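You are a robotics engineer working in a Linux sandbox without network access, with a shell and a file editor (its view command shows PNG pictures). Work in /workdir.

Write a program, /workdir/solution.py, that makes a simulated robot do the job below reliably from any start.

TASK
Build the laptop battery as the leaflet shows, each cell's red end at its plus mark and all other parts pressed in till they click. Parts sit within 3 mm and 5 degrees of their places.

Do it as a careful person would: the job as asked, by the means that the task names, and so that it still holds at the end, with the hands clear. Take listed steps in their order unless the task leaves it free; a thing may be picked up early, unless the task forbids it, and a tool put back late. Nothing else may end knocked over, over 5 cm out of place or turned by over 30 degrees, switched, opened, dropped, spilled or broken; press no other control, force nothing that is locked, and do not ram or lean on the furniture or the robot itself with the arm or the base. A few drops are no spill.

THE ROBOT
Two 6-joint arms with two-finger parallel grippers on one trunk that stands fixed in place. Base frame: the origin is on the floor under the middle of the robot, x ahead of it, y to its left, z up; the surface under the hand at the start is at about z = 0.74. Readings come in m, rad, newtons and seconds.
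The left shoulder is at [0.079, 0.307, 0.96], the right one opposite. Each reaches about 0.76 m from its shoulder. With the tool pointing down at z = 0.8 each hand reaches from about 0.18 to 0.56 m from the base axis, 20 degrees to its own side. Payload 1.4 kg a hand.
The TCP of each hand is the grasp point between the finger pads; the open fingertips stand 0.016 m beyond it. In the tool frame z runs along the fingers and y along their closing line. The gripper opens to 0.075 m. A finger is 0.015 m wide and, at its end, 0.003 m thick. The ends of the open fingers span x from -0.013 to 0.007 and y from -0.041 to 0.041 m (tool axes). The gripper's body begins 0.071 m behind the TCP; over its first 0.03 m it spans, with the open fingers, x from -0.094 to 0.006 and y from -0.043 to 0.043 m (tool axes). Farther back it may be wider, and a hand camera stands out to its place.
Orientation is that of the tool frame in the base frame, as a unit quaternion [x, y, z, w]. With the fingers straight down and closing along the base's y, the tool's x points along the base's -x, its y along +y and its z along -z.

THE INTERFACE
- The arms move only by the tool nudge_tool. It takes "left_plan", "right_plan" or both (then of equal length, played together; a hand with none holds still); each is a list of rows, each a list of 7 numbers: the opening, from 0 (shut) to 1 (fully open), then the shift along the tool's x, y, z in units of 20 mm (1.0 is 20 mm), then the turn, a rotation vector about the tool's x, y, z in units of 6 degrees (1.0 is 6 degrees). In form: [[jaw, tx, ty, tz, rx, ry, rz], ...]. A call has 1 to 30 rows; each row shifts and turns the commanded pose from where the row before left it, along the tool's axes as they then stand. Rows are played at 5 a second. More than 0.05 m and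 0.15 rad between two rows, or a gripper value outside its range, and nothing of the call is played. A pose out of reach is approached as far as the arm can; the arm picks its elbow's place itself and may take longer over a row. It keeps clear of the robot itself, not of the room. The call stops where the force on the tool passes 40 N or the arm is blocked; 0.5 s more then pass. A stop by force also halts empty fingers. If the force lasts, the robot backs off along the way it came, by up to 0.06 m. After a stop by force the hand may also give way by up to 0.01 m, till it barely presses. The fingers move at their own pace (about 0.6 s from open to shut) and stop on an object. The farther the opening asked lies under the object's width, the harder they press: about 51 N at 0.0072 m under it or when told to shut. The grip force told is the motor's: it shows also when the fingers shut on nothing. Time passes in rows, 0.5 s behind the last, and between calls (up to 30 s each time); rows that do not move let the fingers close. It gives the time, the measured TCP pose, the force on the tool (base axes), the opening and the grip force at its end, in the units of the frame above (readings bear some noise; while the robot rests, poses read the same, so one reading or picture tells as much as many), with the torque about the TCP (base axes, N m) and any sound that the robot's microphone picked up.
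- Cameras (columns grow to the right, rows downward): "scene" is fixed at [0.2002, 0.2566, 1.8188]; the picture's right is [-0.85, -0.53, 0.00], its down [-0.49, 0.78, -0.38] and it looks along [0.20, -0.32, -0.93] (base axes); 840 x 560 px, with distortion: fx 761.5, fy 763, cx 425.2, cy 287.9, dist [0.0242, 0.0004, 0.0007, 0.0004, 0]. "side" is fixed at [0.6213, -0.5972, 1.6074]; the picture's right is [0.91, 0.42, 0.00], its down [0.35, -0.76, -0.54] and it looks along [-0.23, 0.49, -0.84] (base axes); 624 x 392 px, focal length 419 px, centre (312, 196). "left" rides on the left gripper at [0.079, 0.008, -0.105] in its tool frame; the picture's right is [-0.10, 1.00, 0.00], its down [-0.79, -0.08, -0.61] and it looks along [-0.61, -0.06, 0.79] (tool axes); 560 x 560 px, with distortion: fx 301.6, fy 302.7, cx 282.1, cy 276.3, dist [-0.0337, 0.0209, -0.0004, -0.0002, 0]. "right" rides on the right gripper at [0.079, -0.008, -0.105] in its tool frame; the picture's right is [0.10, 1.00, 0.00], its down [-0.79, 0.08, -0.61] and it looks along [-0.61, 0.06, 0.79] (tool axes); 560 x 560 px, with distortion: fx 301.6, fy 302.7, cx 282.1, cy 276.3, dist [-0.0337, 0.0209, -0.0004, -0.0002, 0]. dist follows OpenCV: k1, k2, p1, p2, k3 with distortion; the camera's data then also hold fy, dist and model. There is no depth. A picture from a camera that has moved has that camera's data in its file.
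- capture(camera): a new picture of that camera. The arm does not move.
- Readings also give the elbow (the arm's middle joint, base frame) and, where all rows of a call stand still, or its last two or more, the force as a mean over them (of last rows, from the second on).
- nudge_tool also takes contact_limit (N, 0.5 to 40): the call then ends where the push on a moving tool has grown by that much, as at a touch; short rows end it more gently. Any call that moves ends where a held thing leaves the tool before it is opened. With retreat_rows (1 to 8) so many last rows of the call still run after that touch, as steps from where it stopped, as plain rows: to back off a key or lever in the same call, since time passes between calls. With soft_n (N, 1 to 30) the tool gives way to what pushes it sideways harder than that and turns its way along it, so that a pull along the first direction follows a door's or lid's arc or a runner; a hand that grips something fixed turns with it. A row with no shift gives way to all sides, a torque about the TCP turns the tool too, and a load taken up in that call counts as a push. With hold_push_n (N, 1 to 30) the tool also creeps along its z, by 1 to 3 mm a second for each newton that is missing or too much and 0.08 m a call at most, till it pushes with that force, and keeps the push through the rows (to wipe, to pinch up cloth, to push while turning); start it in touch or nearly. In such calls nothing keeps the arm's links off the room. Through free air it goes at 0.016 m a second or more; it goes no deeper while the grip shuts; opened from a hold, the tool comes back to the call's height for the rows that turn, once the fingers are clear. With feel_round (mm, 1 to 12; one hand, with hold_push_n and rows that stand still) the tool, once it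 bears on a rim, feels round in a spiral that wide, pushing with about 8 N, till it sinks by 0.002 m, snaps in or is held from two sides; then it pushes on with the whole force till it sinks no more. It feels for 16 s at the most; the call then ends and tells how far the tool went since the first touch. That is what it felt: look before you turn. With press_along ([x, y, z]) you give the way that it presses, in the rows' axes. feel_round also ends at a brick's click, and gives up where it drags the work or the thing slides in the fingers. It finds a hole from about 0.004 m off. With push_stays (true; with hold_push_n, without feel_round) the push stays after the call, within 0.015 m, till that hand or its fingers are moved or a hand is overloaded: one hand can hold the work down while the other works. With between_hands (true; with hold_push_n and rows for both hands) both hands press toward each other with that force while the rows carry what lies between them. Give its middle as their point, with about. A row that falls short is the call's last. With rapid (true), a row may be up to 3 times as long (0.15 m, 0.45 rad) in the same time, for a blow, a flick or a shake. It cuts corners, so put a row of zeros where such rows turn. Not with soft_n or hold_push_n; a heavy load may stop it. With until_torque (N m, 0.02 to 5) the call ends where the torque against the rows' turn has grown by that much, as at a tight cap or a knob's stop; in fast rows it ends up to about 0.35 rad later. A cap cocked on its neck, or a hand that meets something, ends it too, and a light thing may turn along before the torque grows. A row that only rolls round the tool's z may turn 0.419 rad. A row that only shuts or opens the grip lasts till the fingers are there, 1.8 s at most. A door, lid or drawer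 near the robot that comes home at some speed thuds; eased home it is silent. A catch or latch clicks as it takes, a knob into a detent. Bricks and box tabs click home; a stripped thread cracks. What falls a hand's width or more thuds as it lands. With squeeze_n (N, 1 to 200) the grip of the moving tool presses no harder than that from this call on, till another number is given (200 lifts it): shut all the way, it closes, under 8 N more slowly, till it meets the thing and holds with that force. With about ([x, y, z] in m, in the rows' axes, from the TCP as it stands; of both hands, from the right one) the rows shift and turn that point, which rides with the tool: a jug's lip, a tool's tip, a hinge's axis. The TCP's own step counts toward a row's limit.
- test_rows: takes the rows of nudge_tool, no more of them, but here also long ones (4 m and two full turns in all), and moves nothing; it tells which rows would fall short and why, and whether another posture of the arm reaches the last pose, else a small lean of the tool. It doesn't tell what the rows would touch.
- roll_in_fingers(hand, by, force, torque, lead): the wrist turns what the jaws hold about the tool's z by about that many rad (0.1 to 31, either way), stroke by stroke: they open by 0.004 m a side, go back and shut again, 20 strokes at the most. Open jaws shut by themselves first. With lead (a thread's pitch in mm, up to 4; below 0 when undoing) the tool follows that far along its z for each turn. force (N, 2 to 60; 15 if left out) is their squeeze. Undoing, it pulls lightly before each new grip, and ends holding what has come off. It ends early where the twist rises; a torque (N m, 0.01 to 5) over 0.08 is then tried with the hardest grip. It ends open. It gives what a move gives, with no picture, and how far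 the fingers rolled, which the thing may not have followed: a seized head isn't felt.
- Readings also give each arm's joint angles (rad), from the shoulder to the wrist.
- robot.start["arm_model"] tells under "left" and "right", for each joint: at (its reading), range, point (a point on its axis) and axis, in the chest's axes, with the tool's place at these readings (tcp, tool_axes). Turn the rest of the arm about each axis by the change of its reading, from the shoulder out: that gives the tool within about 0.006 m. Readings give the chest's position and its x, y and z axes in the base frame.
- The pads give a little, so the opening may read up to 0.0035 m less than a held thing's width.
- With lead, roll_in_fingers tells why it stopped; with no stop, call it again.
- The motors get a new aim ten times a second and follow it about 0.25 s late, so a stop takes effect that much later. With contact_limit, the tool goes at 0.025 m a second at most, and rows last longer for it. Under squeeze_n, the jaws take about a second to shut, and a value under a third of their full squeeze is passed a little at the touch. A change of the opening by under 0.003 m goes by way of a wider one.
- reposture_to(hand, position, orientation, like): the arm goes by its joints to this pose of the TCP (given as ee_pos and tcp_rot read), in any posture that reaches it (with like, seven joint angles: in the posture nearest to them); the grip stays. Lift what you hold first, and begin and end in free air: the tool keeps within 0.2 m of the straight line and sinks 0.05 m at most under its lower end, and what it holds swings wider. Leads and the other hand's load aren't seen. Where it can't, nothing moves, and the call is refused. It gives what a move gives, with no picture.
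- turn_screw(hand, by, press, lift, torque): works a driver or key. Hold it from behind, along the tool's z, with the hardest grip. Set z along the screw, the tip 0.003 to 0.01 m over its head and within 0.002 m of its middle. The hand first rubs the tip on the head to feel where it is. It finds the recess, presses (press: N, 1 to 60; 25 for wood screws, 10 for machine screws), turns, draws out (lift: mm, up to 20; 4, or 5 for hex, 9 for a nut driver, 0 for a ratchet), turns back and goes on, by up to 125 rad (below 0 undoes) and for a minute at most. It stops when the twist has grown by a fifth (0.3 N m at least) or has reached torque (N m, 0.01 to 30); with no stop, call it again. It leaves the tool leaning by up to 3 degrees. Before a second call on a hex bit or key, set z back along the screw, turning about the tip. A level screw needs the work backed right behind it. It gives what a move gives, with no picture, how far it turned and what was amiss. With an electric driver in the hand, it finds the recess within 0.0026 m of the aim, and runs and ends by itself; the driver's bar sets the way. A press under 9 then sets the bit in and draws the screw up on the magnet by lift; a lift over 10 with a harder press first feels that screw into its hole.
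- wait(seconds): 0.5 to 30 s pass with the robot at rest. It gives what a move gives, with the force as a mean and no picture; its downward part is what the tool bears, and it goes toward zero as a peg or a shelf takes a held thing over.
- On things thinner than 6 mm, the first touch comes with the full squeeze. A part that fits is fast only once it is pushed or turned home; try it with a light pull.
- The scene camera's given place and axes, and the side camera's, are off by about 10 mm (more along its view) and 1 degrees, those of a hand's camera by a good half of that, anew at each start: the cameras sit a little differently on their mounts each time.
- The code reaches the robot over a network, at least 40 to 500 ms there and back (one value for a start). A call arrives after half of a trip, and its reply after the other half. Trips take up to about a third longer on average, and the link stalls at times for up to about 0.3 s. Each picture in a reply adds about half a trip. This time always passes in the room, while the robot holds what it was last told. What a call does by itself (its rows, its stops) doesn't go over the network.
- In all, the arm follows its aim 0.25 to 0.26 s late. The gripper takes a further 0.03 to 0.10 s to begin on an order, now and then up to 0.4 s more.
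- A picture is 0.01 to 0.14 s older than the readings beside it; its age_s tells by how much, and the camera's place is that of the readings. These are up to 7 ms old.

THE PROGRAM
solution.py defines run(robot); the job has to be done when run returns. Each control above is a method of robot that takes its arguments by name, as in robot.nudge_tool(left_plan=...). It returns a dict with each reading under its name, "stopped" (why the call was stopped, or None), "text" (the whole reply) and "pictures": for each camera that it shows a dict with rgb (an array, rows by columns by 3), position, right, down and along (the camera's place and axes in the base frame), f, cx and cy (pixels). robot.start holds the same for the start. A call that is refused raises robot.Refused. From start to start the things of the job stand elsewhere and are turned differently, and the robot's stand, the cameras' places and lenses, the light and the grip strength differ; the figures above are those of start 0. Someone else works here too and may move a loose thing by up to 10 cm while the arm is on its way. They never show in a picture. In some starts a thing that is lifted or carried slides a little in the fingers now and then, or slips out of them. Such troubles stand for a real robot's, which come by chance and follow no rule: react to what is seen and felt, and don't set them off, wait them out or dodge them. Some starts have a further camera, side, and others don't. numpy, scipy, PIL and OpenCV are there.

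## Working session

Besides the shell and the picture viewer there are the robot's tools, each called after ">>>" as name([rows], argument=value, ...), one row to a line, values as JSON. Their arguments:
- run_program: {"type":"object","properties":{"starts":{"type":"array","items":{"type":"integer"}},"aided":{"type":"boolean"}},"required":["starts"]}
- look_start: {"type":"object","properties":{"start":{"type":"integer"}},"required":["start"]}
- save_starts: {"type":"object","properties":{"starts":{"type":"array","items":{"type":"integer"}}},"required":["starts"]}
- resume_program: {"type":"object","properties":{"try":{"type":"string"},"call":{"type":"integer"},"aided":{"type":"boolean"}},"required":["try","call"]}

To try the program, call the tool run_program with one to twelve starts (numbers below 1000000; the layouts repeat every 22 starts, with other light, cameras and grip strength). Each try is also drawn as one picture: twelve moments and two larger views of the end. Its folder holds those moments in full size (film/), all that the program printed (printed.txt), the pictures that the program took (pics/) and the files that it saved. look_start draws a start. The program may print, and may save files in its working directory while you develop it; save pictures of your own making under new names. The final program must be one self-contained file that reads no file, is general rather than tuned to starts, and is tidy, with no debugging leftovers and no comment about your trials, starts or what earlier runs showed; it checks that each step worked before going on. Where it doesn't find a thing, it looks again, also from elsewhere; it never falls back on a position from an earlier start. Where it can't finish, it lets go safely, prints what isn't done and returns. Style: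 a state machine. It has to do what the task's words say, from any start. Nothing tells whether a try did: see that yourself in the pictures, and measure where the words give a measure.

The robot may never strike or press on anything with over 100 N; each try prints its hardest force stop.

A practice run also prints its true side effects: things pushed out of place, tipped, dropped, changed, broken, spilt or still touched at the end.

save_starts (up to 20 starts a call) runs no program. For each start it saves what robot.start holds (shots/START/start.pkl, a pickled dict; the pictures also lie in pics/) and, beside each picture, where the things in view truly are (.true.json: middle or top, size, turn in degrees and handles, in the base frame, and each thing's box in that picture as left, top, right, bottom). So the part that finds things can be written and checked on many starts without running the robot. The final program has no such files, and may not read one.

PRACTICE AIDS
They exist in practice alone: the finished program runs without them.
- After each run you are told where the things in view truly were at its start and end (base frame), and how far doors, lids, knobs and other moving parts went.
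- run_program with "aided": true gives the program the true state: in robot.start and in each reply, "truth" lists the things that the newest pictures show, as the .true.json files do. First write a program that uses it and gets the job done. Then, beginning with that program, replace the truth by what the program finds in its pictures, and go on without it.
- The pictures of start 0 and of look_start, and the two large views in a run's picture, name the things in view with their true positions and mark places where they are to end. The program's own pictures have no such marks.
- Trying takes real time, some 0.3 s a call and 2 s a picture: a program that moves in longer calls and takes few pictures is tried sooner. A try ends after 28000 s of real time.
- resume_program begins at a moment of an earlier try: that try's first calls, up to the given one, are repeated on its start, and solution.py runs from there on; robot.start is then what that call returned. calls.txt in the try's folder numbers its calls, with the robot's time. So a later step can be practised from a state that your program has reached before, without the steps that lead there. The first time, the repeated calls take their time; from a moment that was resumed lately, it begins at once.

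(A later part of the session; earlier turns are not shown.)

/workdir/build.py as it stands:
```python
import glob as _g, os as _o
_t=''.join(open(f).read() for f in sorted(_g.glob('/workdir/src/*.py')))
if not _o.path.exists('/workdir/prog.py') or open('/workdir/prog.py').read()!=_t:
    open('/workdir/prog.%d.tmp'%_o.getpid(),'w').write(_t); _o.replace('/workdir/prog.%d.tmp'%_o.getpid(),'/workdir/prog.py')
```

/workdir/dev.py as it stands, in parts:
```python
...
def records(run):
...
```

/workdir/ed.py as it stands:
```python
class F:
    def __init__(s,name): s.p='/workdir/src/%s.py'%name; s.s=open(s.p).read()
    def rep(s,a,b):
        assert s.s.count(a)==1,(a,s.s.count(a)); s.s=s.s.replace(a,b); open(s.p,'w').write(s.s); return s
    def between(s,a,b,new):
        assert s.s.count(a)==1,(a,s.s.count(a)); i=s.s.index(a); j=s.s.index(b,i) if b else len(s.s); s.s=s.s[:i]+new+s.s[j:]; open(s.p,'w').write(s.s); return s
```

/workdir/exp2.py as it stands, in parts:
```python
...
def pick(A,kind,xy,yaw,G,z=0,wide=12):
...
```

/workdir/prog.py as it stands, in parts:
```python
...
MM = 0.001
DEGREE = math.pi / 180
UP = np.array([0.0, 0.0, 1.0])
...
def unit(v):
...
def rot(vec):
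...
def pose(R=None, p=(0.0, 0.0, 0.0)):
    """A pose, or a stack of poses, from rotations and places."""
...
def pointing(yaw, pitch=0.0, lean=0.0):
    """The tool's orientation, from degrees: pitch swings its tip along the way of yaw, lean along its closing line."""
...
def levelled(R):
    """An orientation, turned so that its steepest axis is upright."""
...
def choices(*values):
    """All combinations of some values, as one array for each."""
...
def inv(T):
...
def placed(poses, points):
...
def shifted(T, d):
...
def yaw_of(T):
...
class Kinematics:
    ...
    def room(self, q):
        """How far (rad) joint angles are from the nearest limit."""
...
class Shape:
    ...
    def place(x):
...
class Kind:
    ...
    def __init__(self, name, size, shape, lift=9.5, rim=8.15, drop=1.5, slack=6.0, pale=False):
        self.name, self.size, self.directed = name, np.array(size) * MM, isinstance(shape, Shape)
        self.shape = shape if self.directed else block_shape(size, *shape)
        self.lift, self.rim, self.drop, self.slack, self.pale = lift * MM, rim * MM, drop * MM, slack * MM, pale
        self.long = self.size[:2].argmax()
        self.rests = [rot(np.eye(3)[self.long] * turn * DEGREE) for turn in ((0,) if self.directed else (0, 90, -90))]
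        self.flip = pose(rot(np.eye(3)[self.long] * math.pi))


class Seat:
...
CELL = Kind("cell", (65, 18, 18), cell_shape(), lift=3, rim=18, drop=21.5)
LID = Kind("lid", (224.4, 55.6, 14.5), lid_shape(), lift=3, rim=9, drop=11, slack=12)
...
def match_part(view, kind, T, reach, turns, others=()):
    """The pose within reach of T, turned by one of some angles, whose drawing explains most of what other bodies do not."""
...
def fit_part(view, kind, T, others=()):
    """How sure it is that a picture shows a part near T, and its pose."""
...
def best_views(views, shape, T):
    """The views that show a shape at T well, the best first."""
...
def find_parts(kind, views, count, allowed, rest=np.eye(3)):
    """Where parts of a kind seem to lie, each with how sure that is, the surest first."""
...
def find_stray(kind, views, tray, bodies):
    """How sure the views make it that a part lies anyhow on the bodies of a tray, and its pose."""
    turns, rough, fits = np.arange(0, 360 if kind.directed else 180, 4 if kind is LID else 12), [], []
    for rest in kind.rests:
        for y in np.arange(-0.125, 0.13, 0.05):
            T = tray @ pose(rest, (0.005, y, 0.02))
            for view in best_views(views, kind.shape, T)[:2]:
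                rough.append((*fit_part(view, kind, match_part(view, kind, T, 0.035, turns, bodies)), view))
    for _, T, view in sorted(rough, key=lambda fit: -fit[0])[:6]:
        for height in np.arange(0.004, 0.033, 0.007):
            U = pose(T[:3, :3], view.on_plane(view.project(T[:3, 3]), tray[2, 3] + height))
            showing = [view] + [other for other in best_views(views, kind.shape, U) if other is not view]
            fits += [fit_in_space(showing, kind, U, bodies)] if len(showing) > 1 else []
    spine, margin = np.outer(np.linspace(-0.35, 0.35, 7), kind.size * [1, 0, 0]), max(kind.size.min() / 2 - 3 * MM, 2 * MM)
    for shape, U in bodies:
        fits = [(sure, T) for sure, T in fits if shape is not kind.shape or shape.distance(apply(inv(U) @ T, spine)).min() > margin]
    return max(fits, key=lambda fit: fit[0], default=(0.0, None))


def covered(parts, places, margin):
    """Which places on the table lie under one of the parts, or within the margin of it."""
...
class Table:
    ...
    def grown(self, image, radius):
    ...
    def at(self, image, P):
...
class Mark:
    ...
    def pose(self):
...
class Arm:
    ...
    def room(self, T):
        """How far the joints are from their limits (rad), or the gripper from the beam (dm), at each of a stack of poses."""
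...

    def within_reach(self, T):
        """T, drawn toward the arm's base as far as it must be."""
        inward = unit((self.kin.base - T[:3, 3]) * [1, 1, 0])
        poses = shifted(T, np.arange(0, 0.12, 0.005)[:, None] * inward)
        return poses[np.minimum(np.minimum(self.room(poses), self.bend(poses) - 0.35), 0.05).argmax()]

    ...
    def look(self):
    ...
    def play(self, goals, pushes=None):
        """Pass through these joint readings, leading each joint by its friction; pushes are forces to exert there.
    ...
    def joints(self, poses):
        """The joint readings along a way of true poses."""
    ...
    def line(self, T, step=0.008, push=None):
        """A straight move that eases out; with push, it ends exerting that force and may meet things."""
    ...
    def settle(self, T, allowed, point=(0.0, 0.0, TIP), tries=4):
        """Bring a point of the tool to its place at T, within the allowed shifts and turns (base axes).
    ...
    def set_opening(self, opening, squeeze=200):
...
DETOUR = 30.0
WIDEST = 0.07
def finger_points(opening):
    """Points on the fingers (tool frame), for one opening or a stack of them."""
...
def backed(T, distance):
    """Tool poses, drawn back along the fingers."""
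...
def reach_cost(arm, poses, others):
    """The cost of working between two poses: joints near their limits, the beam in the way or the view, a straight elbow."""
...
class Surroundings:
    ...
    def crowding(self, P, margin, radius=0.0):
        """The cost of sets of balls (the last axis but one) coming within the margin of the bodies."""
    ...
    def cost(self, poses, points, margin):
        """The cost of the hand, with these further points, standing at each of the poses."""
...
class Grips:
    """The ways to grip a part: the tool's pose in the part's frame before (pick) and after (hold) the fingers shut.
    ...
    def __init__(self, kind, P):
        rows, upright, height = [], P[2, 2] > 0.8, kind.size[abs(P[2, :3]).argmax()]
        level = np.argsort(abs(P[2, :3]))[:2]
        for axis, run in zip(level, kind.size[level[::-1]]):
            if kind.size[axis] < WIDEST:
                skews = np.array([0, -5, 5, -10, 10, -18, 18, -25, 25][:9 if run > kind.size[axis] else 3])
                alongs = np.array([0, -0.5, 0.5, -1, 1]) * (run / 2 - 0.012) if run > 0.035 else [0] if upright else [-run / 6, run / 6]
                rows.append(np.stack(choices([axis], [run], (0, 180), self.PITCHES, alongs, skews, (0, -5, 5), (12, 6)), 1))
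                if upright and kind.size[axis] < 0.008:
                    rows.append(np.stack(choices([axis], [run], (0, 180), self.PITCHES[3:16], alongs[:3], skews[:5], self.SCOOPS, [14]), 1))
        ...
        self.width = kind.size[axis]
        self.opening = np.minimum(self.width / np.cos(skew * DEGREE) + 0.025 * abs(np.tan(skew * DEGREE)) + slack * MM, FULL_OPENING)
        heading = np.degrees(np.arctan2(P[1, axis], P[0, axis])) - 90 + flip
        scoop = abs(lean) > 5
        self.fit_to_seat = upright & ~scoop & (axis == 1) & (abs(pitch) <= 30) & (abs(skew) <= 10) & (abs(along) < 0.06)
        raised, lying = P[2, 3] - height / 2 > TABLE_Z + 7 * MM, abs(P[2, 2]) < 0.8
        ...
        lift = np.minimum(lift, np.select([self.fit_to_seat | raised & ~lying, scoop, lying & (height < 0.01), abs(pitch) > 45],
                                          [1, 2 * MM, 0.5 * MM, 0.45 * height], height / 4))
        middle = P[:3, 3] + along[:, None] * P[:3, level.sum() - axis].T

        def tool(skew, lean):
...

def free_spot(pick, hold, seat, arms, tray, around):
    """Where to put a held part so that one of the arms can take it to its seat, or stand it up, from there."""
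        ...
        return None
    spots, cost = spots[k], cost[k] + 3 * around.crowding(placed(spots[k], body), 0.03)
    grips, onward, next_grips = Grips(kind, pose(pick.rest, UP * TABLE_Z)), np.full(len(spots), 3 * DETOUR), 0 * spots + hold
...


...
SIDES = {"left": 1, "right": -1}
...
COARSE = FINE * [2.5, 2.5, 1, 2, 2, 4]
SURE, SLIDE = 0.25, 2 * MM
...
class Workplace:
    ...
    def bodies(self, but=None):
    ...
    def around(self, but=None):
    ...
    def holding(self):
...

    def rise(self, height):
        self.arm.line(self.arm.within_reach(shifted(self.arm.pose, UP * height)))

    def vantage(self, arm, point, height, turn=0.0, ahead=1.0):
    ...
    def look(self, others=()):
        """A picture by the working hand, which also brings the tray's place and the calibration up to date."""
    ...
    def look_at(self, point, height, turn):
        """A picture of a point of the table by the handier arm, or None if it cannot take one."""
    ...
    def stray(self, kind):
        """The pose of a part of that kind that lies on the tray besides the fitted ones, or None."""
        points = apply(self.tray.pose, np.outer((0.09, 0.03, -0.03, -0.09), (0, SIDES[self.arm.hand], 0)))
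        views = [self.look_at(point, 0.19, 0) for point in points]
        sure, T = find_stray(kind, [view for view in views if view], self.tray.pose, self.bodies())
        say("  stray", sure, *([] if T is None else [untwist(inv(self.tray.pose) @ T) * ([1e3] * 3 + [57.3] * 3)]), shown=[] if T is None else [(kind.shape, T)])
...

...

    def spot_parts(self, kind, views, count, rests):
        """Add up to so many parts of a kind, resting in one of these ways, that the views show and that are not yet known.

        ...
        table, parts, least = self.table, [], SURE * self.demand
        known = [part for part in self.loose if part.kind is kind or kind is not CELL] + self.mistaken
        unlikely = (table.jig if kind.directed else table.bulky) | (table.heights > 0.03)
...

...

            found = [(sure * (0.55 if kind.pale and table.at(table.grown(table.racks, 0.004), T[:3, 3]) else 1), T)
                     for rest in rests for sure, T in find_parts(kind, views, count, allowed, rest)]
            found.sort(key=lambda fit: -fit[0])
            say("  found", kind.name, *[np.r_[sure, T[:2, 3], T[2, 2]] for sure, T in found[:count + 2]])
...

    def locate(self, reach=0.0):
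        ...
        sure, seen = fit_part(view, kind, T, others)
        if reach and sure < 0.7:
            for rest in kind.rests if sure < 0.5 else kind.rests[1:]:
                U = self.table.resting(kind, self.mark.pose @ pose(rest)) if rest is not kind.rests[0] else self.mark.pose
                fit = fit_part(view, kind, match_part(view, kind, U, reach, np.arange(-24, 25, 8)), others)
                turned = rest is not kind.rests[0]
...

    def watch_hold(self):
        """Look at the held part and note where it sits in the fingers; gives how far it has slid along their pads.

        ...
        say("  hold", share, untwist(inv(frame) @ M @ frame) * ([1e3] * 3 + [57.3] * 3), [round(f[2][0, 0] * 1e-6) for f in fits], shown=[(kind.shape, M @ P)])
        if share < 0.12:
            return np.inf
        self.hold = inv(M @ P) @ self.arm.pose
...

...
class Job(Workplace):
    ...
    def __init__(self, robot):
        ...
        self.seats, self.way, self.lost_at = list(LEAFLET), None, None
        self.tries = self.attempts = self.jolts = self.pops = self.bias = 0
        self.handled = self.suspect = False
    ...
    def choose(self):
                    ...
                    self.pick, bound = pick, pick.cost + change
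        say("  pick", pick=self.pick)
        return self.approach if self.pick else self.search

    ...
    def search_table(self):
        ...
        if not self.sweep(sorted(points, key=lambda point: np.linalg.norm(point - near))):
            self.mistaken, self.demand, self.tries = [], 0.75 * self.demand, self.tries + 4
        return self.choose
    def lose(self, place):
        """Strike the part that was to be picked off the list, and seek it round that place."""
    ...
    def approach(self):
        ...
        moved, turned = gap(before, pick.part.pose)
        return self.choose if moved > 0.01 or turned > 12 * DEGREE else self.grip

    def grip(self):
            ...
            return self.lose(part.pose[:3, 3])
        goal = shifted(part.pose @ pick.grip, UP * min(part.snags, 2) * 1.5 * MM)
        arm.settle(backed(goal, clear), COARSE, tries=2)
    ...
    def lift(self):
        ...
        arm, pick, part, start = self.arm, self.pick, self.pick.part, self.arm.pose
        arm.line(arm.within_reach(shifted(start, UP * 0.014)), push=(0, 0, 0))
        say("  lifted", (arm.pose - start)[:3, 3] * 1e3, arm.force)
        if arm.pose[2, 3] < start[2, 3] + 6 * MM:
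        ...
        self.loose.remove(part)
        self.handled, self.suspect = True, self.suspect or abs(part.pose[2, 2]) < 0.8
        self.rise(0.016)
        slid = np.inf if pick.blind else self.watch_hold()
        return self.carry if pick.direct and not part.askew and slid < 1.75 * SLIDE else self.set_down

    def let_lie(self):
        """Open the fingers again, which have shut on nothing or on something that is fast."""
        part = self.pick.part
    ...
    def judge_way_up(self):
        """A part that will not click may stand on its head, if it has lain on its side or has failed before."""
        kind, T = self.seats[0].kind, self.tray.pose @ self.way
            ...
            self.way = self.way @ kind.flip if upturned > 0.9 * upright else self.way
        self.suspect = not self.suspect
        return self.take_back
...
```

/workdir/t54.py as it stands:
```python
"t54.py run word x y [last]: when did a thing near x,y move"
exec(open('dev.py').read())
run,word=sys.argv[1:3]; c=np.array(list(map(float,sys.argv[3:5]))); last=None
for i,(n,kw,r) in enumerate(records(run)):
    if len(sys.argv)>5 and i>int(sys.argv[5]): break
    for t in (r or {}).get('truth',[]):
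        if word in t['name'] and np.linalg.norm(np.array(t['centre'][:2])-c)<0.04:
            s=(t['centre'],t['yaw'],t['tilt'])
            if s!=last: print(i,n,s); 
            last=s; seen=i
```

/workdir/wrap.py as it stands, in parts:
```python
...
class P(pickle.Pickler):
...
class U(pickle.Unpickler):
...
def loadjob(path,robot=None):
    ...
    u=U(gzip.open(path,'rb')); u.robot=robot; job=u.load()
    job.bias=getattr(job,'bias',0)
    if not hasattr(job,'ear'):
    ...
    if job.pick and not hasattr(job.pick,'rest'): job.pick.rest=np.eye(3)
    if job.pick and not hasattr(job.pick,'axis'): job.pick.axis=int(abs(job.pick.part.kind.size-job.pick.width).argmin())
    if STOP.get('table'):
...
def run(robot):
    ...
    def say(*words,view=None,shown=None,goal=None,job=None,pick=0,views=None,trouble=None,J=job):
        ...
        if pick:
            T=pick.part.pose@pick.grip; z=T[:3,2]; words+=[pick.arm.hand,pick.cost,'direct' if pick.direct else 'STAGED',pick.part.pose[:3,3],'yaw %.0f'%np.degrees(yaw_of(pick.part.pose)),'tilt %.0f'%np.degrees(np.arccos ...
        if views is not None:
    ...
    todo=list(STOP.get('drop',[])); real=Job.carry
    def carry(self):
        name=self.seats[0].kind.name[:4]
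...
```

```bash
cd /workdir && export OMP_NUM_THREADS=1 && python lg.py 045_start73 180 240 "look|share" | cut -c1-420; python t54.py 045_start73 plate 0.765 -0.336 | head; cat > t55.py <<'E'
"t55.py run x y: far grips"
exec(open('wrap.py').read())
run=sys.argv[1]; J=loadjob(sorted(glob.glob('runs/%s/j/*_choose*'%run))[0])
part=min(J.loose,key=lambda p:np.linalg.norm(p.pose[:2,3]-[float(sys.argv[2]),float(sys.argv[3])]))
g=Grips(part.kind,part.pose); poses=part.pose@g.pick; A=J.around(part); arm=J.arms[int(part.pose[1,3]<0)]
print(part.pose[:3,3],np.degrees(yaw_of(part.pose)),arm.kin.base)
bend=arm.bend(poses); room=arm.room(poses); low=placed(poses,BULK)[...,2].min(1)-TABLE_Z; rc=reach_cost(arm,poses,backed(poses,0.05))
for ax in (0,1):
    k=np.nonzero((g.axis==ax)&(low>-0.004)&(room>-0.05))[0]
    for i in k[np.argsort(-bend[k])][:6]:
        T=poses[i]; print(ax,'own %.0f reach %.0f bend %.2f room %.2f low %.1f tilt %.0f'%(g.cost[i],rc[i],bend[i],room[i],low[i]*1e3,np.degrees(np.arccos(-T[2,2]))),'z',np.round(T[:3,2],2),'x',np.round(T[:3,0],2))
E
python t55.py 045_start73 0.765 -0.336; python t55.py 045_start79 0.75 -0.2
```

```text
TICK_OFF@180
CHOOSE@180 #3 contact plate | pick right 132 STAGED [0.750 -0.354 0.749] yaw 105 tilt 51 toolyaw -250 open 21.2 w 5.0 along -0
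APPROACH@180 | locate 0.834 [1.4 -2.8 -2.3 -0.3 -0.4 0.1]
GRIP@184 | locate 0.816 [1.4 -2.5 -2.7 -0.5 -0.4 -0.4] | gripped 0 [0 -2.4 -1 0.3 0 -0.2]
LET_LIE@191
SEARCH@193 | found contact plate [0.837 0.754 -0.351 0.000] [0.837 0.754 -0.351 0.000] [0.238 0.762 -0.371 0.000]
CHOOSE@198 #3 contact plate | pick
SEARCH@198
SEARCH_TABLE@198 | found contact plate [0.053 0.512 -0.563 1.000] [0.003 0.499 -0.557 0.000] [0.003 0.499 -0.557 0.000] | found contact plate | found contact plate [0.013 0.492 0.192 0.000] [0.013 0.492 0.192 0.000] [0.003 0.370 0.074 1.000] | found contact plate [0.023 0.580 0.093 0.000] [0.023 0.580 0.093 0.000] [0.010 0.499 0.078 1.000] | found contact plate [0.013 0.492 0.192 0.000] [0.013 0.492 0.192 0.000] [0.0
CHOOSE@227 #3 contact plate | pick right 103 STAGED [0.481 -0.600 0.749] yaw 84 tilt 24 toolyaw 59 open 29.2 w 5.0 along -4
APPROACH@227 | locate 0.00508 [19.7 -4.7 -1 0.3 1.5 -5.2]
SEARCH@232 | found contact plate [0.004 0.502 -0.314 0.000] [0.004 0.502 -0.314 0.000] | found contact plate
SEARCH_TABLE@237 | found contact plate [0.072 0.487 -0.600 0.000] [0.072 0.487 -0.600 0.000] [0.053 0.486 -0.593 1.000] | found contact plate | found contact plate [0.108 0.494 -0.594 1.000] [0.082 0.480 -0.598 1.000] [0.048 0.487 -0.600 0.000] | found contact plate | found contact plate [0.108 0.494 -0.594 1.000] [0.082 0.480 -0.598 1.000] [0.048 0.487 -0.600 0.000] | found contact plate | found contact plate [0.034
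0 start ([0.765, -0.336, 0.749], 15.0, 0)
190 nudge_tool ([0.77, -0.335, 0.742], 16.0, 90)
[ 0.7496 -0.3537  0.749 ] 104.75866755467833 [ 0.06   -0.3     0.9191]
1 own 115 reach 2 bend 0.69 room 0.50 low 10.4 tilt 59 z [ 0.82 -0.27 -0.51] x [ 0.08  0.93 -0.37]
1 own 110 reach 2 bend 0.69 room 0.23 low 2.9 tilt 53 z [ 0.8   0.03 -0.6 ] x [ 0.18 -0.96  0.19]
1 own 112 reach 2 bend 0.68 room 0.48 low 9.5 tilt 59 z [ 0.79 -0.34 -0.51] x [ 0.16  0.92 -0.37]
1 own 111 reach 2 bend 0.68 room 0.48 low 10.4 tilt 59 z [ 0.82 -0.27 -0.51] x [ 0.08  0.93 -0.37]
1 own 106 reach 2 bend 0.67 room 0.23 low 2.9 tilt 53 z [ 0.8   0.03 -0.6 ] x [ 0.18 -0.96  0.19]
1 own 108 reach 2 bend 0.67 room 0.21 low 10.6 tilt 52 z [ 0.78  0.13 -0.62] x [ 0.26 -0.96  0.13]
[ 0.7573 -0.197   0.749 ] 112.48775996990804 [ 0.0598 -0.3     0.9192]
0 own 36 reach 7 bend 0.56 room 0.36 low 2.4 tilt 54 z [ 0.79  0.19 -0.59] x [-0.54 -0.24 -0.81]
0 own 40 reach 7 bend 0.56 room 0.36 low 2.1 tilt 54 z [ 0.79  0.19 -0.59] x [-0.54 -0.24 -0.81]
0 own 34 reach 9 bend 0.54 room 0.35 low 2.3 tilt 54 z [ 0.77  0.26 -0.59] x [-0.52 -0.29 -0.81]
0 own 41 reach 9 bend 0.54 room 0.35 low 2.0 tilt 54 z [ 0.77  0.26 -0.59] x [-0.52 -0.29 -0.81]
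0 own 32 reach 11 bend 0.53 room 0.34 low 2.4 tilt 54 z [ 0.77  0.24 -0.59] x [-0.56 -0.18 -0.81]
0 own 36 reach 11 bend 0.53 room 0.34 low 2.4 tilt 54 z [ 0.77  0.24 -0.59] x [-0.56 -0.18 -0.81]
1 own 115 reach 0 bend 0.89 room 0.69 low 10.4 tilt 59 z [ 0.85 -0.16 -0.51] x [-0.05  0.93 -0.37]
1 own 111 reach 0 bend 0.88 room 0.69 low 10.4 tilt 59 z [ 0.85 -0.16 -0.51] x [-0.05  0.93 -0.37]
1 own 115 reach 0 bend 0.88 room 0.68 low 10.4 tilt 59 z [ 0.85 -0.16 -0.51] x [-0.05  0.93 -0.37]
1 own 113 reach 0 bend 0.87 room 0.68 low 14.5 tilt 57 z [ 0.84 -0.06 -0.55] x [-0.14  0.94 -0.31]
1 own 109 reach 0 bend 0.86 room 0.67 low 14.5 tilt 57 z [ 0.84 -0.06 -0.55] x [-0.14  0.94 -0.31]
1 own 110 reach 0 bend 0.86 room 0.67 low 13.6 tilt 57 z [ 0.83 -0.13 -0.55] x [-0.06  0.95 -0.31]
```

```bash
cd /workdir && export OMP_NUM_THREADS=1 && python lg.py 045_start66 698 1350 "look|share" | sed 's/\(found grey pad | \)\+//g; s/found grey pad //g; s/\] \[[^|]*|/] |/g' | cut -c1-330 | grep -v "^INSERT\|^RELEASE\|^PRESS\|^CHECK\|^TICK\|^CARRY"; python - <<'E'
exec(open('/workdir/dev.py').read())
seen={}
for i,(n,kw,r) in enumerate(records('045_start66')):
    for t in (r or {}).get('truth',[]):
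        if 'foot' in t['name']:
            k=tuple(np.round(t['centre'][:2],2))
            if k not in seen: seen[k]=1; print(i,t['centre'],t['tilt'],end='; ')
E
```

```text
CHOOSE@700 #16 locking tab | pick right 72.7 STAGED [0.685 -0.360 0.748] yaw 37 tilt 42 toolyaw -28 open 39.1 w 14.0 along -0
APPROACH@700 | locate 5.86e-05 [-24.8 21.7 -0.1 0.2 0 24]
SEARCH@704 | found locking tab [0.845 0.623 -0.350 1.000] [0.801 0.624 -0.349 0.000] [0.801 0.624 -0.349 0.000]
CHOOSE@709 #16 locking tab | pick right 45.8 STAGED [0.623 -0.350 0.748] yaw -146 tilt 30 toolyaw -56 open 26.0 w 14.0 along 0
APPROACH@709 | locate 0.893 [1.2 0 -0.3 0 -0.5 1.5]
GRIP@712 | locate 0.691 [-0.3 0.5 0.1 0 0.1 0.2] | gripped 0.013 [-1.1 2.6 -1.4 -0.5 0 0.4]
LIFT@720 | lifted [-1.8 0.4 8.5] | hold 0.63 [7 0.2 0 0 0 0] [1, 29]
SET_DOWN@723 | hold 0.804 [-0.5 0 0 0 0 0] | lowered [0.8 0.4 -2.3 0.1 0 -0.1] F [-0.1 -0.6 3.6] | opened
CHOOSE@732 #16 locking tab | pick left 7.4 direct [0.378 -0.056 0.748] yaw 29 tilt 12 toolyaw 29 open 42.0 w 30.0 along 0
APPROACH@732 | locate 0.86 [1.4 -3.2 1 -0.1 -2.6 -0.5]
GRIP@736 | locate 0.769 [0.2 -0.2 0.5 0.3 -3 0.5] | gripped 0.0289 [-0.2 -0.7 -2.1 -0.1 0.1 0]
LIFT@745 | lifted [1.1 -1.3 15.6] | hold 0.81 [0.6 -0.1 0 0 0 0.1] [211, 210]
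CHOOSE@769 #17 grey pad | pick right 2.13e-15 direct [0.382 -0.119 0.744] yaw 85 tilt 0 toolyaw 85 open 23.2 w 11.2 along 0
APPROACH@769 | locate 0.882 [-0.3 0 0.7 -0.3 0.1 0.8]
GRIP@773 | locate 0.766 [-0.3 -0.1 0.4 -0.5 -0.2 -0.5] | gripped 0.0099 [-1 -1.5 0.6 -0.1 -0.2 0.1]
LIFT@781 | lifted [1.7 1.4 12.6] | hold 0.729 [0.1 -0.1 0 0 0 0] [88, 88]
CHOOSE@802 #18 grey pad | pick right 13.6 direct [0.481 -0.371 0.744] yaw -169 tilt 8 toolyaw 16 open 25.4 w 11.2 along -0
APPROACH@802 | locate 0.262 [0 -0.5 -0.3 -0.1 -0.1 -6.7]
SEARCH@804 | [0.208 0.577 -0.262 1.000] [0.173 0.575 -0.299 0.000] [0.171 0.575 -0.299 0.000]
SEARCH_TABLE@809 | [0.126 0.404 0.191 1.000] | [0.110 0.414 -0.445 0.000] | [0.212 0.576 -0.261 1.000] | [0.531 0.610 -0.427 0.000] [0.173 0.576 -0.263 1.000] [0.166 0.577 -0.298 1.000]
CHOOSE@836 #18 grey pad | pick right 122 STAGED [0.610 -0.427 0.746] yaw 123 tilt 48 toolyaw 33 open 32.0 w 20.0 along 0
APPROACH@836 | locate 0.0814 [3.4 0.6 2.8 -0.2 14.6 -0.2]
SEARCH@838 | [0.215 0.578 -0.225 0.000] [0.215 0.578 -0.225 0.000] [0.121 0.590 -0.257 1.000]
SEARCH_TABLE@842 | [0.169 0.447 0.154 0.000] | [0.183 0.576 -0.295 1.000] | [0.229 0.794 -0.406 0.000] | [0.197 0.578 -0.225 1.000] | [0.120 0.591 -0.221 1.000] | [0.238 0.575 -0.297 1.000] | [0.245 0.575 -0.297 1.000] | [0.240 0.575 -0.297 1.000] | [0.249 0.575 -0.297 1.000] | [0.098 0.603 0.181 1.000] | [0.318 0.619 0.178 1.00
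CHOOSE@876 #18 grey pad | pick left 14.4 direct [0.619 0.178 0.744] yaw -179 tilt 24 toolyaw 1 open 23.2 w 11.2 along -0
APPROACH@876 | locate 0.056 [2.5 1 -0.3 -0.3 0 -3.8]
SEARCH@880 | [0.180 0.820 0.194 0.000] [0.180 0.820 0.194 0.000] [0.165 0.823 0.196 1.000]
SEARCH_TABLE@885 | [0.262 0.448 0.200 0.000] [0.204 0.473 0.153 1.000] [0.193 0.460 0.200 0.000]
CHOOSE@892 #18 grey pad | pick left 75 STAGED [0.448 0.200 0.746] yaw 180 tilt 42 toolyaw -95 open 34.3 w 20.0 along -0
APPROACH@892 | locate 0.106 [1.4 0.2 -3.4 -1.8 0.8 0.1]
SEARCH@896 | [0.173 0.507 0.330 1.000] [0.157 0.601 0.194 0.000] [0.157 0.601 0.194 0.000]
SEARCH_TABLE@901 | [0.135 0.632 -0.342 0.000] | [0.124 0.574 -0.298 0.000] | [0.180 0.838 0.188 0.000] | [0.122 0.544 0.357 1.000] | [0.093 0.448 0.153 1.000] | [0.124 0.401 0.151 1.000] | [0.133 0.347 0.155 0.000] | [0.226 0.353 0.154 0.000] | [0.231 0.529 0.336 1.000] | [0.130 0.731 0.135 1.000] | [0.318 0.854 0.192 0.000] [0.
CHOOSE@945 #18 grey pad | pick
SEARCH@945
SEARCH_TABLE@945 | [0.188 0.578 -0.298 1.000] | [0.209 0.518 -0.024 0.000] | [0.143 0.832 0.191 0.000] | [0.116 0.441 0.098 1.000] | [0.109 0.442 0.099 1.000] | [0.185 0.556 -0.334 1.000] | [0.197 0.556 -0.334 1.000] | [0.197 0.556 -0.334 1.000] | [0.197 0.556 -0.334 1.000] | [0.175 0.433 0.100 1.000] | [0.220 0.280 -0.059 1.000
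CHOOSE@989 #18 grey pad | pick
SEARCH@989
SEARCH_TABLE@989 | [0.113 0.440 0.104 1.000] | [0.125 0.633 0.194 0.000] | [0.086 0.403 0.189 1.000] | [0.135 0.277 -0.210 0.000] | [0.184 0.405 0.197 1.000] | [0.187 0.575 -0.296 1.000] | [0.187 0.575 -0.296 1.000] | [0.207 0.575 -0.296 1.000] | [0.115 0.400 0.100 1.000] | [0.104 0.371 -0.469 0.000] | [0.142 0.399 0.104 1.000] 
CHOOSE@1056 #18 grey pad | pick right 106 STAGED [0.577 -0.263 0.750] yaw 180 tilt 18 toolyaw -0 open 20.0 w 8.0 along 3
APPROACH@1056 | locate 0.226 [0.8 -0.1 0.2 -0.3 -1.2 -0.2]
SEARCH@1059 | [0.180 0.599 -0.410 0.000] [0.173 0.599 -0.410 0.000] [0.132 0.699 -0.302 1.000]
SEARCH_TABLE@1064 | [0.084 0.793 0.189 1.000] | [0.069 0.279 -0.067 1.000] | [0.236 0.491 0.198 0.000] | [0.142 0.378 0.206 1.000] | [0.192 0.398 -0.557 1.000] | [0.167 0.575 -0.296 1.000] | [0.132 0.573 -0.341 1.000] | [0.253 0.818 -0.403 0.000] [0.253 0.818 -0.403 0.000] [0.241 0.796 -0.405 1.000]
CHOOSE@1118 #18 grey pad | pick
SEARCH@1118
SEARCH_TABLE@1118 | [0.215 0.473 -0.503 1.000] | [0.193 0.575 -0.296 1.000] | [0.193 0.575 -0.296 1.000] | [0.192 0.575 -0.296 1.000] | [0.126 0.400 0.100 1.000] | [0.110 0.342 0.205 1.000] | [0.110 0.342 0.205 1.000] | [0.225 0.573 -0.298 1.000] | [0.225 0.573 -0.298 1.000] | [0.246 0.315 -0.567 1.000] | [0.246 0.315 -0.567 1.0
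CHOOSE@1157 #18 grey pad | pick
SEARCH@1157
SEARCH_TABLE@1157 | [0.176 0.463 -0.531 0.000] | [0.116 0.617 0.192 1.000] | [0.093 0.386 0.165 0.000] | [0.281 0.580 0.180 1.000] [0.074 0.346 0.139 0.000] [0.074 0.346 0.139 0.000]
CHOOSE@1175 #18 grey pad | pick left 18.9 direct [0.580 0.180 0.744] yaw -179 tilt 12 toolyaw 1 open 23.2 w 11.2 along 0
APPROACH@1175 | locate 0.09 [-20.2 -6.8 -0.1 -0.2 0 -2.1]
SEARCH@1179 | [0.316 0.727 0.131 1.000] [0.131 0.388 0.198 1.000] [0.125 0.362 0.153 1.000]
CHOOSE@1184 #18 grey pad | pick
SEARCH@1184
SEARCH_TABLE@1184 | [0.121 0.361 0.104 1.000] | [0.121 0.361 0.104 1.000] | [0.121 0.361 0.104 1.000] | [0.122 0.442 0.102 1.000] | [0.148 0.438 0.100 1.000] | [0.394 0.637 0.176 1.000] [0.157 0.360 0.104 0.000] [0.157 0.360 0.104 0.000]
CHOOSE@1199 #18 grey pad | pick left 31.8 direct [0.637 0.176 0.744] yaw -179 tilt 30 toolyaw 1 open 23.2 w 11.2 along 0
APPROACH@1199 | locate 0.0947 [-0.9 0.4 0.2 -0.3 0.1 -3.9]
SEARCH@1203 | [0.153 0.449 0.155 0.000] [0.153 0.449 0.155 0.000] [0.102 0.765 0.197 1.000]
SEARCH_TABLE@1208 | [0.288 0.502 0.203 1.000] [0.147 0.290 0.208 1.000] [0.136 0.348 0.207 1.000]
CHOOSE@1215 #18 grey pad | pick left 14.8 direct [0.502 0.203 0.744] yaw 178 tilt 12 toolyaw -2 open 23.2 w 11.2 along 0
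APPROACH@1215 | locate 0.0428 [0.6 -0.8 0 0.2 0 1.2]
SEARCH@1219 | [0.150 0.645 0.196 0.000] [0.148 0.645 0.196 0.000] [0.128 0.633 0.194 0.000]
SEARCH_TABLE@1224 | [0.148 0.298 0.198 1.000] | [0.141 0.350 0.198 0.000] | [0.141 0.350 0.198 0.000] | [0.141 0.341 0.150 0.000] | [0.141 0.341 0.150 0.000] | [0.122 0.763 0.195 0.000] | [0.197 0.560 -0.222 1.000] | [0.175 0.355 0.100 0.000] | [0.175 0.355 0.100 0.000] | [0.156 0.766 0.195 0.000] | [0.195 0.575 -0.296 1.000] | 
CHOOSE@1259 #18 grey pad | pick
SEARCH@1259
SEARCH_TRAY@1259 | stray 0.336 [40.4 32.9 -5.9 -65.9 -82.3 54.7]
SEARCH_TABLE@1268 | [0.165 0.585 -0.221 0.000] | [0.061 0.547 0.095 0.000] | [0.193 0.607 0.182 1.000] [0.165 0.585 -0.221 0.000] [0.165 0.585 -0.221 0.000]
CHOOSE@1274 #18 grey pad | pick left 48.1 STAGED [0.607 0.182 0.744] yaw 180 tilt 24 toolyaw -90 open 32.0 w 20.0 along 0
APPROACH@1274 | locate 0.083 [9.8 -10.1 -2.1 -1.2 0 -1]
SEARCH@1278 | [0.231 0.745 0.135 1.000] [0.166 0.444 0.151 1.000] [0.122 0.399 0.152 1.000]
CHOOSE@1283 #18 grey pad | pick
SEARCH@1283
SEARCH_TRAY@1283 | stray 0.221 [-16.9 -123.5 12.3 6.8 -6.6 88.1]
SEARCH_TABLE@1292 | [0.147 0.446 0.116 0.000] | [0.403 0.490 0.151 0.000] | [0.224 0.577 -0.297 1.000] [0.194 0.622 0.183 1.000] [0.133 0.533 0.250 0.000]
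CHOOSE@1306 #18 grey pad | pick right 19.4 direct [0.577 -0.297 0.748] yaw -177 tilt 12 toolyaw 3 open 23.2 w 11.2 along 0
APPROACH@1306 | locate 0.227 [-3.5 2.5 1.1 0 0 0.7]
SEARCH@1308 | [0.771 0.479 -0.365 1.000] [0.308 0.487 -0.370 0.000] [0.308 0.487 -0.370 0.000]
CHOOSE@1313 #18 grey pad | pick right 16.4 direct [0.479 -0.365 0.744] yaw -128 tilt 8 toolyaw 47 open 25.4 w 11.2 along 0
APPROACH@1313 | locate 0.48 [1.1 0.5 -0.1 1 -0.1 -8.4]
GRIP@1315 | locate 0.693 [-0.6 0.3 0.4 0.4 1.4 2.8] | gripped 0.0099 [0.1 0.4 1.1 -0.1 0 0]
LIFT@1325 | lifted [-0.4 0.4 11.4] | hold 0.75 [1.4 0.1 0 0 0 -0.1] [59, 65]
CHOOSE@1349 #19
FINISH@1349
```

```bash
cd /workdir && export OMP_NUM_THREADS=1 && python - <<'E'
import glob,re,collections
S=collections.defaultdict(list)
for f in sorted(glob.glob('runs/04[0345]_start*/log.txt')):
    kind=None; row=[]
    for l in open(f):
        if l.startswith('STATE'): kind=' '.join(l.split()[7:]); 
        m=re.match(r'\s+hold (\S+)',l)
        if m:
            S[kind].append(float(m[1]))
            if kind=='lid': row.append('%.2f'%float(m[1]))
    print(f.split('/')[1],*row[:12])
import numpy as np
for k,v in S.items(): print(k,len(v),np.round(np.percentile(v,[1,5,25,50]),2))
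E
grep -n "def put" -A8 src/g_cal.py; grep -n "def levelled" -A8 src/a_base.py; grep -n "def pointing" -A10 src/*.py
```

```text
040_start14
040_start15 0.86 0.80 0.83 0.83 0.94 0.95 0.86 0.88
040_start16 0.89 0.88 0.81
040_start17 0.90 0.87 0.90
040_start18 0.87 0.86 0.87
040_start19 0.86 0.86 0.91 0.83 0.89 0.95 0.89 0.85
040_start20
040_start21 0.94 0.84 0.87 0.82 0.87 0.94 0.85 0.89 0.91 0.94 0.94 0.93
044_start54
044_start55 0.84 0.76 0.81 0.91 0.82 0.81 0.88 0.77
044_start56 0.91 0.95 0.89 0.86 0.94 0.90 0.83 0.86
044_start57
044_start58
044_start59
044_start60 0.84 0.86 0.89
044_start61 0.92 0.96 0.92 0.82 0.88 0.85 0.85 0.95 0.84
044_start62 0.83 0.85 0.88
044_start63 0.85 0.88 0.88
045_start66 0.84 0.87 0.83
045_start67 0.86 0.85 0.94
045_start68
045_start71 0.12 0.17 0.20
045_start73
045_start76 0.93 0.83 0.95
045_start77 0.88 0.76 0.91 0.86 0.90
045_start79 0.19 0.18 0.19 0.93 0.83 0.83 0.89 0.93
045_start80 0.93 0.87 0.91 0.84 0.79 0.92 0.88 0.94
045_start81 0.87 0.88 0.91
contact plate 447 [0.32 0.61 0.84 0.95]
protection board 95 [0.3  0.39 0.48 0.62]
connector block 75 [0.13 0.21 0.5  0.67]
charge gauge 74 [0.52 0.56 0.62 0.7 ]
heat sensor 81 [0.52 0.55 0.65 0.74]
cell 535 [0.24 0.34 0.48 0.59]
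lid 108 [0.18 0.4  0.84 0.87]
locking tab 360 [0.36 0.44 0.56 0.69]
grey pad 134 [0.11 0.26 0.5  0.7 ]
73:    def put(self, T, shift, turn):
74-        self.start = T.copy()
75-        self.estimate.fade(self.span, 0.0, (shift, shift, turn))
76-
77-    def loosen(self, shift, turn):
78-        self.estimate.fade(self.span, 1.0, (shift, shift, turn))
79-
80-
81-class Calibration:
46:def levelled(R):
47-    """An orientation, turned so that its steepest axis is upright."""
48-    steepest = R[:, abs(R[2]).argmax()]
49-    return Rotation.align_vectors([UP * np.sign(steepest[2])], [steepest])[0].as_matrix() @ R
50-
51-
52-def choices(*values):
53-    """All combinations of some values, as one array for each."""
54-    return [grid.ravel() for grid in np.meshgrid(*values, indexing="ij")]
src/a_base.py:40:def pointing(yaw, pitch=0.0, lean=0.0):
src/a_base.py-41-    """The tool's orientation, from degrees: pitch swings its tip along the way of yaw, lean along its closing line."""
src/a_base.py-42-    angles = np.stack(np.broadcast_arrays(yaw, lean, np.negative(pitch)), -1)
src/a_base.py-43-    return Rotation.from_euler("ZXY", angles, degrees=True).as_matrix() * [-1, 1, -1]
src/a_base.py-44-
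src/a_base.py-45-
src/a_base.py-46-def levelled(R):
src/a_base.py-47-    """An orientation, turned so that its steepest axis is upright."""
src/a_base.py-48-    steepest = R[:, abs(R[2]).argmax()]
src/a_base.py-49-    return Rotation.align_vectors([UP * np.sign(steepest[2])], [steepest])[0].as_matrix() @ R
src/a_base.py-50-
```

```bash
cd /workdir && export OMP_NUM_THREADS=1 && cat > e12.py <<'E'
from ed import F
m=F('m_job'); k=F('k_plan'); h=F('h_arm'); s=F('f_see'); e=F('e_parts')
# A, E, F
h.rep('''    def within_reach(self, T):
        """T, drawn toward the arm's base as far as it must be."""
''','''    def within_reach(self, T, bend=0.4):
        """T, drawn toward the arm's base as far as it must be to leave the elbow so much bent."""
''').rep("self.bend(poses) - 0.35), 0.05)","self.bend(poses) + 0.05 - bend), 0.05)")
m.rep('''    def rise(self, height):
        self.arm.line(self.arm.within_reach(shifted(self.arm.pose, UP * height)))
''','''    def rise(self, height, push=None):
        arm = self.arm
        arm.line(arm.within_reach(shifted(arm.pose, UP * height), min(0.4, arm.bend(arm.pose) - 0.03)), push=push)
''')
m.rep('''        arm.line(arm.within_reach(shifted(start, UP * 0.014)), push=(0, 0, 0))
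''','''        self.rise(0.014, (0, 0, 0))
''')
m.rep('''        self.handled, self.suspect = True, self.suspect or abs(part.pose[2, 2]) < 0.8
        self.rise(0.016)
        slid = np.inf if pick.blind else self.watch_hold()
        return self.carry if pick.direct and not part.askew and slid < 1.75 * SLIDE else self.set_down
''','''        self.handled, self.suspect, self.trim = True, self.suspect or abs(part.pose[2, 2]) < 0.8, 0
        self.rise(0.016)
        if pick.blind or self.watch_hold() > (1.25 + 0.5 * self.tries) * SLIDE:
            self.failures.append(start)
            return self.set_down
        return self.carry if pick.direct and not part.askew else self.set_down
''')
m.rep("self.pops = self.bias = 0","self.pops = self.bias = self.trim = 0")
m.rep("goal = shifted(part.pose @ pick.grip, UP * min(part.snags, 2) * 1.5 * MM)","goal = shifted(part.pose @ pick.grip, UP * self.trim)")
m.between('''        """Open the fingers again, which have shut''','''    def carry(self):''','''        """Open the fingers again, which have shut on nothing or on something that is fast; grip lower or higher next time."""
        part = self.pick.part
        part.snags, self.trim = part.snags + 1, np.clip(self.trim + (1.5 if self.holding() else -2) * MM, -4 * MM, 3 * MM)
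        self.arm.set_opening(self.pick.opening)
        self.arm.line(backed(self.arm.pose, 0.04))
        self.failures.append(part.pose @ self.pick.grip)
        if part.snags < 3 - part.doubtful:
            return self.choose
        self.mistaken, self.trim = self.mistaken + [part] * part.kind.pale, 0
        return self.lose(part.pose[:3, 3])

    def draw_near(self):
        """Set the shut fingertips on a part that cannot be gripped where it lies, and drag it nearer."""
        arm, drag = self.arm, self.pick
        T = drag.part.pose @ drag.grip
        arm.set_opening(0)
        arm.line(shifted(T, UP * 0.01))
        arm.settle(shifted(T, UP * 8 * MM), COARSE, tries=2)
        arm.line(T, 0.003, push=-2 * UP)
        way = [shifted(T, share * drag.way) for share in np.linspace(0, 1, 16)]
        arm.play(arm.joints(way), [-3 * UP] * len(way))
        say("  dragged", (arm.pose - T)[:3, 3] * 1e3, arm.force)
        self.rise(0.03)
        drag.part.pose, drag.part.snags = shifted(drag.part.pose, drag.way), drag.part.snags + 1
        return self.choose

''')
m.rep('''        say("  pick", pick=self.pick)
''','''        for part in self.loose if bound > 5 * DETOUR else ():
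            flat = abs(part.pose[2, 2]) < 0.8 or part.kind.size[2] < part.kind.size[:2].min()
            if part.kind is seat.kind and not part.doubtful and not part.askew and part.snags < 4 and (flat or not self.pick):
                drag = min((Drag(arm, part, self.around(part)) for arm in self.arms), key=lambda drag: drag.cost)
                self.pick, bound = (drag, drag.cost) if drag.cost < bound else (self.pick, bound)
        say("  pick", pick=self.pick)
''')
m.rep('''        return self.choose if moved > 0.01 or turned > 12 * DEGREE else self.grip
''','''        if moved > 0.01 or turned > 12 * DEGREE:
            return self.choose
        return self.draw_near if isinstance(pick, Drag) else self.grip
''')
k.rep('''def free_spot(''','''class Drag:
    """The cheapest way for an arm to set its shut fingertips on a part and draw it toward its base."""

    opening, blind = 0.04, True

    def __init__(self, arm, part, around):
        self.arm, self.part, self.way = arm, part, 0.07 * unit((arm.kin.base - part.pose[:3, 3]) * [1, 1, 0])
        turn, pitch, lean = choices(range(0, 360, 90), range(-48, 49, 8), range(-54, 55, 6))
        R = pointing(np.angle(complex(*self.way[:2]), deg=True) + turn, pitch, lean)
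        points = placed(pose(R), finger_points(0.0))
        top = part.pose[:3, 3] + UP * (abs(part.pose[2, :3]) @ part.kind.size / 2)
        poses = pose(R, top - points[np.arange(len(R)), points[..., 2].argmin(1)])
        cost = 3 * DETOUR + 30 * (1 + R[:, 2, 2]) + reach_cost(arm, poses, shifted(poses, self.way))
        cost += np.max([around.cost(shifted(poses, share * self.way), finger_points(0.0), 0.015) for share in (0, 0.5, 1)], 0)
        self.cost, self.grip = cost.min(), inv(part.pose) @ poses[cost.argmin()]


def free_spot(''')
# B
k.rep("cost[k] + 3 * around.crowding(placed(spots[k], body), 0.03)","cost[k] + sum(weight * around.crowding(placed(spots[k], body), room) for weight, room in ((3, 0.03), (12, 0.01)))")
# C
e.rep('''        self.flip = pose(rot(np.eye(3)[self.long] * math.pi))
''','''        self.flip = pose(rot(np.eye(3)[self.long] * math.pi))
        self.square = abs(self.size[2] - self.size[1 - self.long]) < 2.5 * MM
''')
m.between('''        """A part that will not click may stand on its head''','''        self.suspect = not self.suspect''','''        """A part that will not click may be the wrong way up, if it has lain on its side or has failed before."""
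        kind, T = self.seats[0].kind, self.tray.pose @ self.way
        if self.suspect and kind.size[kind.long] < WIDEST and not kind.directed:
            view, turn = self.look([(kind.shape, T)]), pose(kind.rests[1]) if kind.square else kind.flip
            upright, turned = (fit_part(view, kind, U, self.bodies())[0] for U in (T, T @ turn))
            self.way = self.way @ turn if turned > 0.9 * upright or kind.square else self.way
''')
# D
m.rep('''np.outer((0.09, 0.03, -0.03, -0.09), (0, SIDES[self.arm.hand], 0)))
        views = [self.look_at(point, 0.19, 0) for point in points]
''','''np.outer((0.12, 0.09, 0.03, -0.03, -0.09, -0.12), (0, SIDES[self.arm.hand], 0)))
        views = [self.look_at(point, 0.19, turn) for point, turn in zip(points, (40, 0, 0, 0, 0, 40))]
''')
# G
m.rep("        if share < 0.12:\n","        if share < (0.5 if kind is LID else 0.12):\n")
# H
s.rep('''    for rest in kind.rests:
        for y in np.arange(-0.125, 0.13, 0.05):
            T = tray @ pose(rest, (0.005, y, 0.02))
            for view in best_views(views, kind.shape, T)[:2]:
                rough.append((*fit_part(view, kind, match_part(view, kind, T, 0.035, turns, bodies)), view))
''','''    for rest in [rot((roll * DEGREE, 0, 0)) for roll in (0, -24, 24)] if kind is LID else kind.rests:
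        for y in (-0.07, 0, 0.07) if kind is LID else np.arange(-0.125, 0.13, 0.05):
            T = tray @ pose(rest, (0.005, y, 0.02))
            for view in best_views(views, kind.shape, T)[:2]:
                rough.append((*fit_part(view, kind, match_part(view, kind, T, 0.05 if kind is LID else 0.035, turns, bodies)), view))
''')
k.rep('''        rows, upright, height = [], P[2, 2] > 0.8,''','''        P = pose(levelled(P[:3, :3]), P[:3, 3]) if abs(P[2, :3]).max() < math.cos(12 * DEGREE) else P
        rows, upright, height = [], P[2, 2] > 0.8,''')
# I
k.rep("[1, 2 * MM, 0.5 * MM, 0.45 * height]","[1, -1.5 * MM, 0.5 * MM, 0.45 * height]")
# K
m.rep("match_part(view, kind, U, reach, np.arange(-24, 25, 8)), others)","match_part(view, kind, U, reach, turns), others)")
m.rep('''        if reach and sure < 0.7:
''','''        if reach and sure < 0.7:
            turns = np.arange(-88, 89, 8) if kind.size[kind.long] < 0.035 else np.arange(-24, 25, 8)
''')
m.rep("if part.kind is kind or kind is not CELL] + self.mistaken","if part.kind is kind or kind is not CELL]")
m.rep('''            found = [(sure * (0.55 if kind.pale and table.at(table.grown(table.racks, 0.004), T[:3, 3]) else 1), T)
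                     for rest in rests for sure, T in find_parts(kind, views, count, allowed, rest)]
''','''            found = [(sure * self.credit(kind, T[:3, 3]), T) for rest in rests for sure, T in find_parts(kind, views, count, allowed, rest)]
''')
m.rep('''    def spot_parts(self''','''    def credit(self, kind, place):
        """How far a likeness counts: less for a pale part on a rack, and where one was mistaken before."""
        on_rack = kind.pale and self.table.at(self.table.grown(self.table.racks, 0.004), place)
        return 0.55 ** (int(on_rack) + sum(1.3 * covered([part], place[:2], 5 * MM) for part in self.mistaken))

    def spot_parts(self''')
m.rep("self.mistaken, self.demand, self.tries = [], 0.75 * self.demand, self.tries + 4","self.demand, self.tries = 0.75 * self.demand, self.tries + 4")
w=open('wrap.py').read()
w=w.replace("job.bias=getattr(job,'bias',0)","job.bias=getattr(job,'bias',0); job.trim=getattr(job,'trim',0)").replace("'direct' if pick.direct else 'STAGED'","'DRAG' if isinstance(pick,Drag) else 'direct' if pick.direct else 'STAGED'").replace("pick.width*1e3","getattr(pick,'width',0)*1e3").replace("if job.pick and not hasattr(job.pick,'axis')","if job.pick and hasattr(job.pick,'width') and not hasattr(job.pick,'axis')")
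open('wrap.py','w').write(w)
E
python e12.py && python build.py && python t39.py 045_start71 786 tray 788 790 792 794 2>&1 | tail -3; grep -n "capture" runs/045_start71/calls.txt | awk '$1>=785 && $1<=796' | head -8
```

```text
0.44122153258539953 [ 37.24  -5.85  11.8  -19.4   22.08 -93.26]
27.20389461517334
786:786 1449.0 s capture
788:788 1456.7 s capture
790:790 1460.2 s capture
792:792 1465.8 s capture
794:794 1468.7 s capture
```

View /workdir/v/a.png

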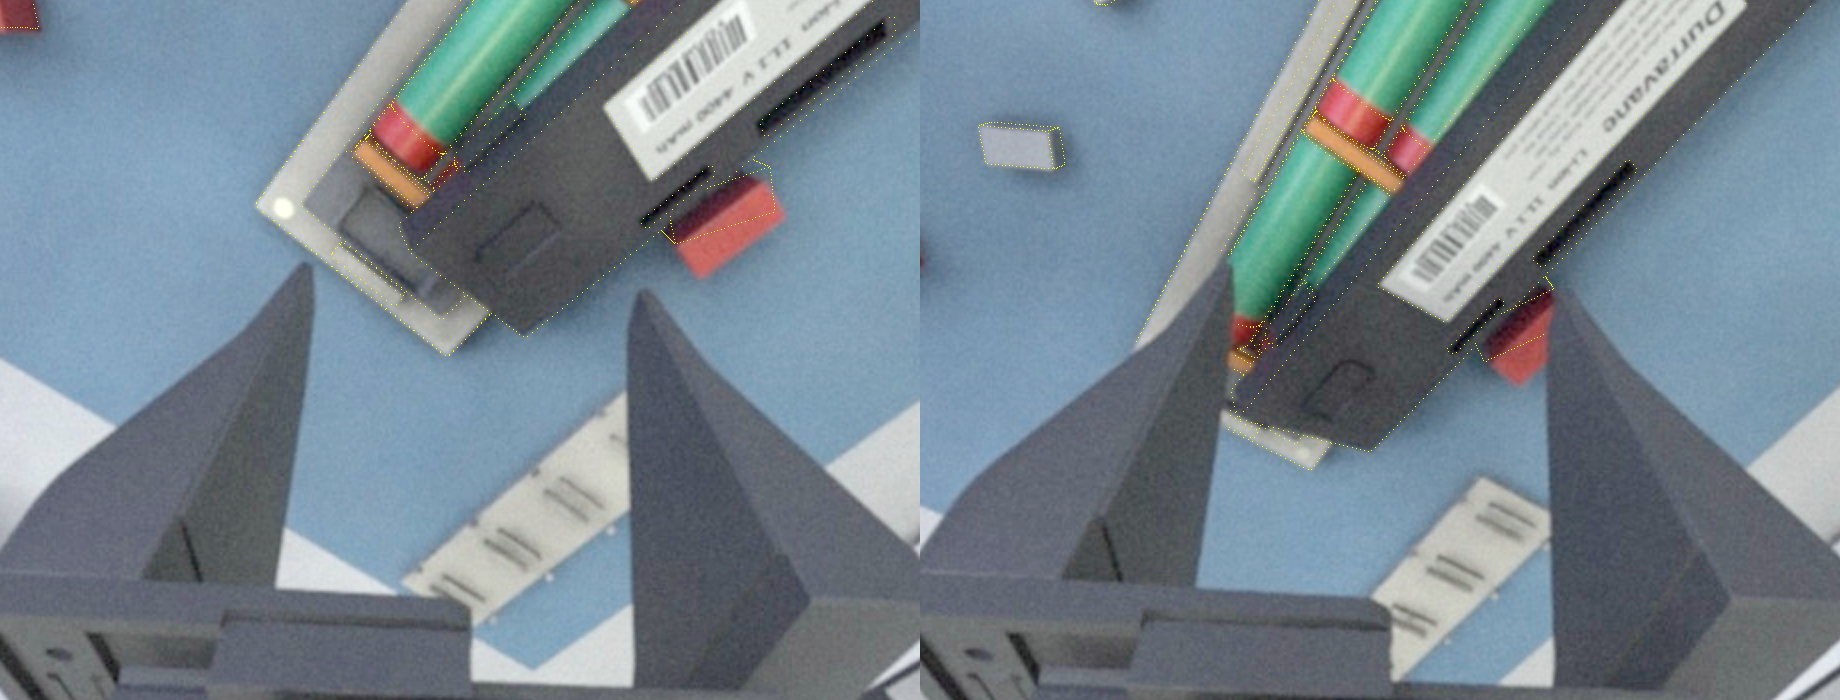

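```bash
cd /workdir && echo "dict(truth=1,time=1500,n=15,resume=('045_start71',786))" > opts.txt; ls runs/045_start71/j | grep 078
```

```text
0781_search.pkl
0786_search_tray.pkl
```

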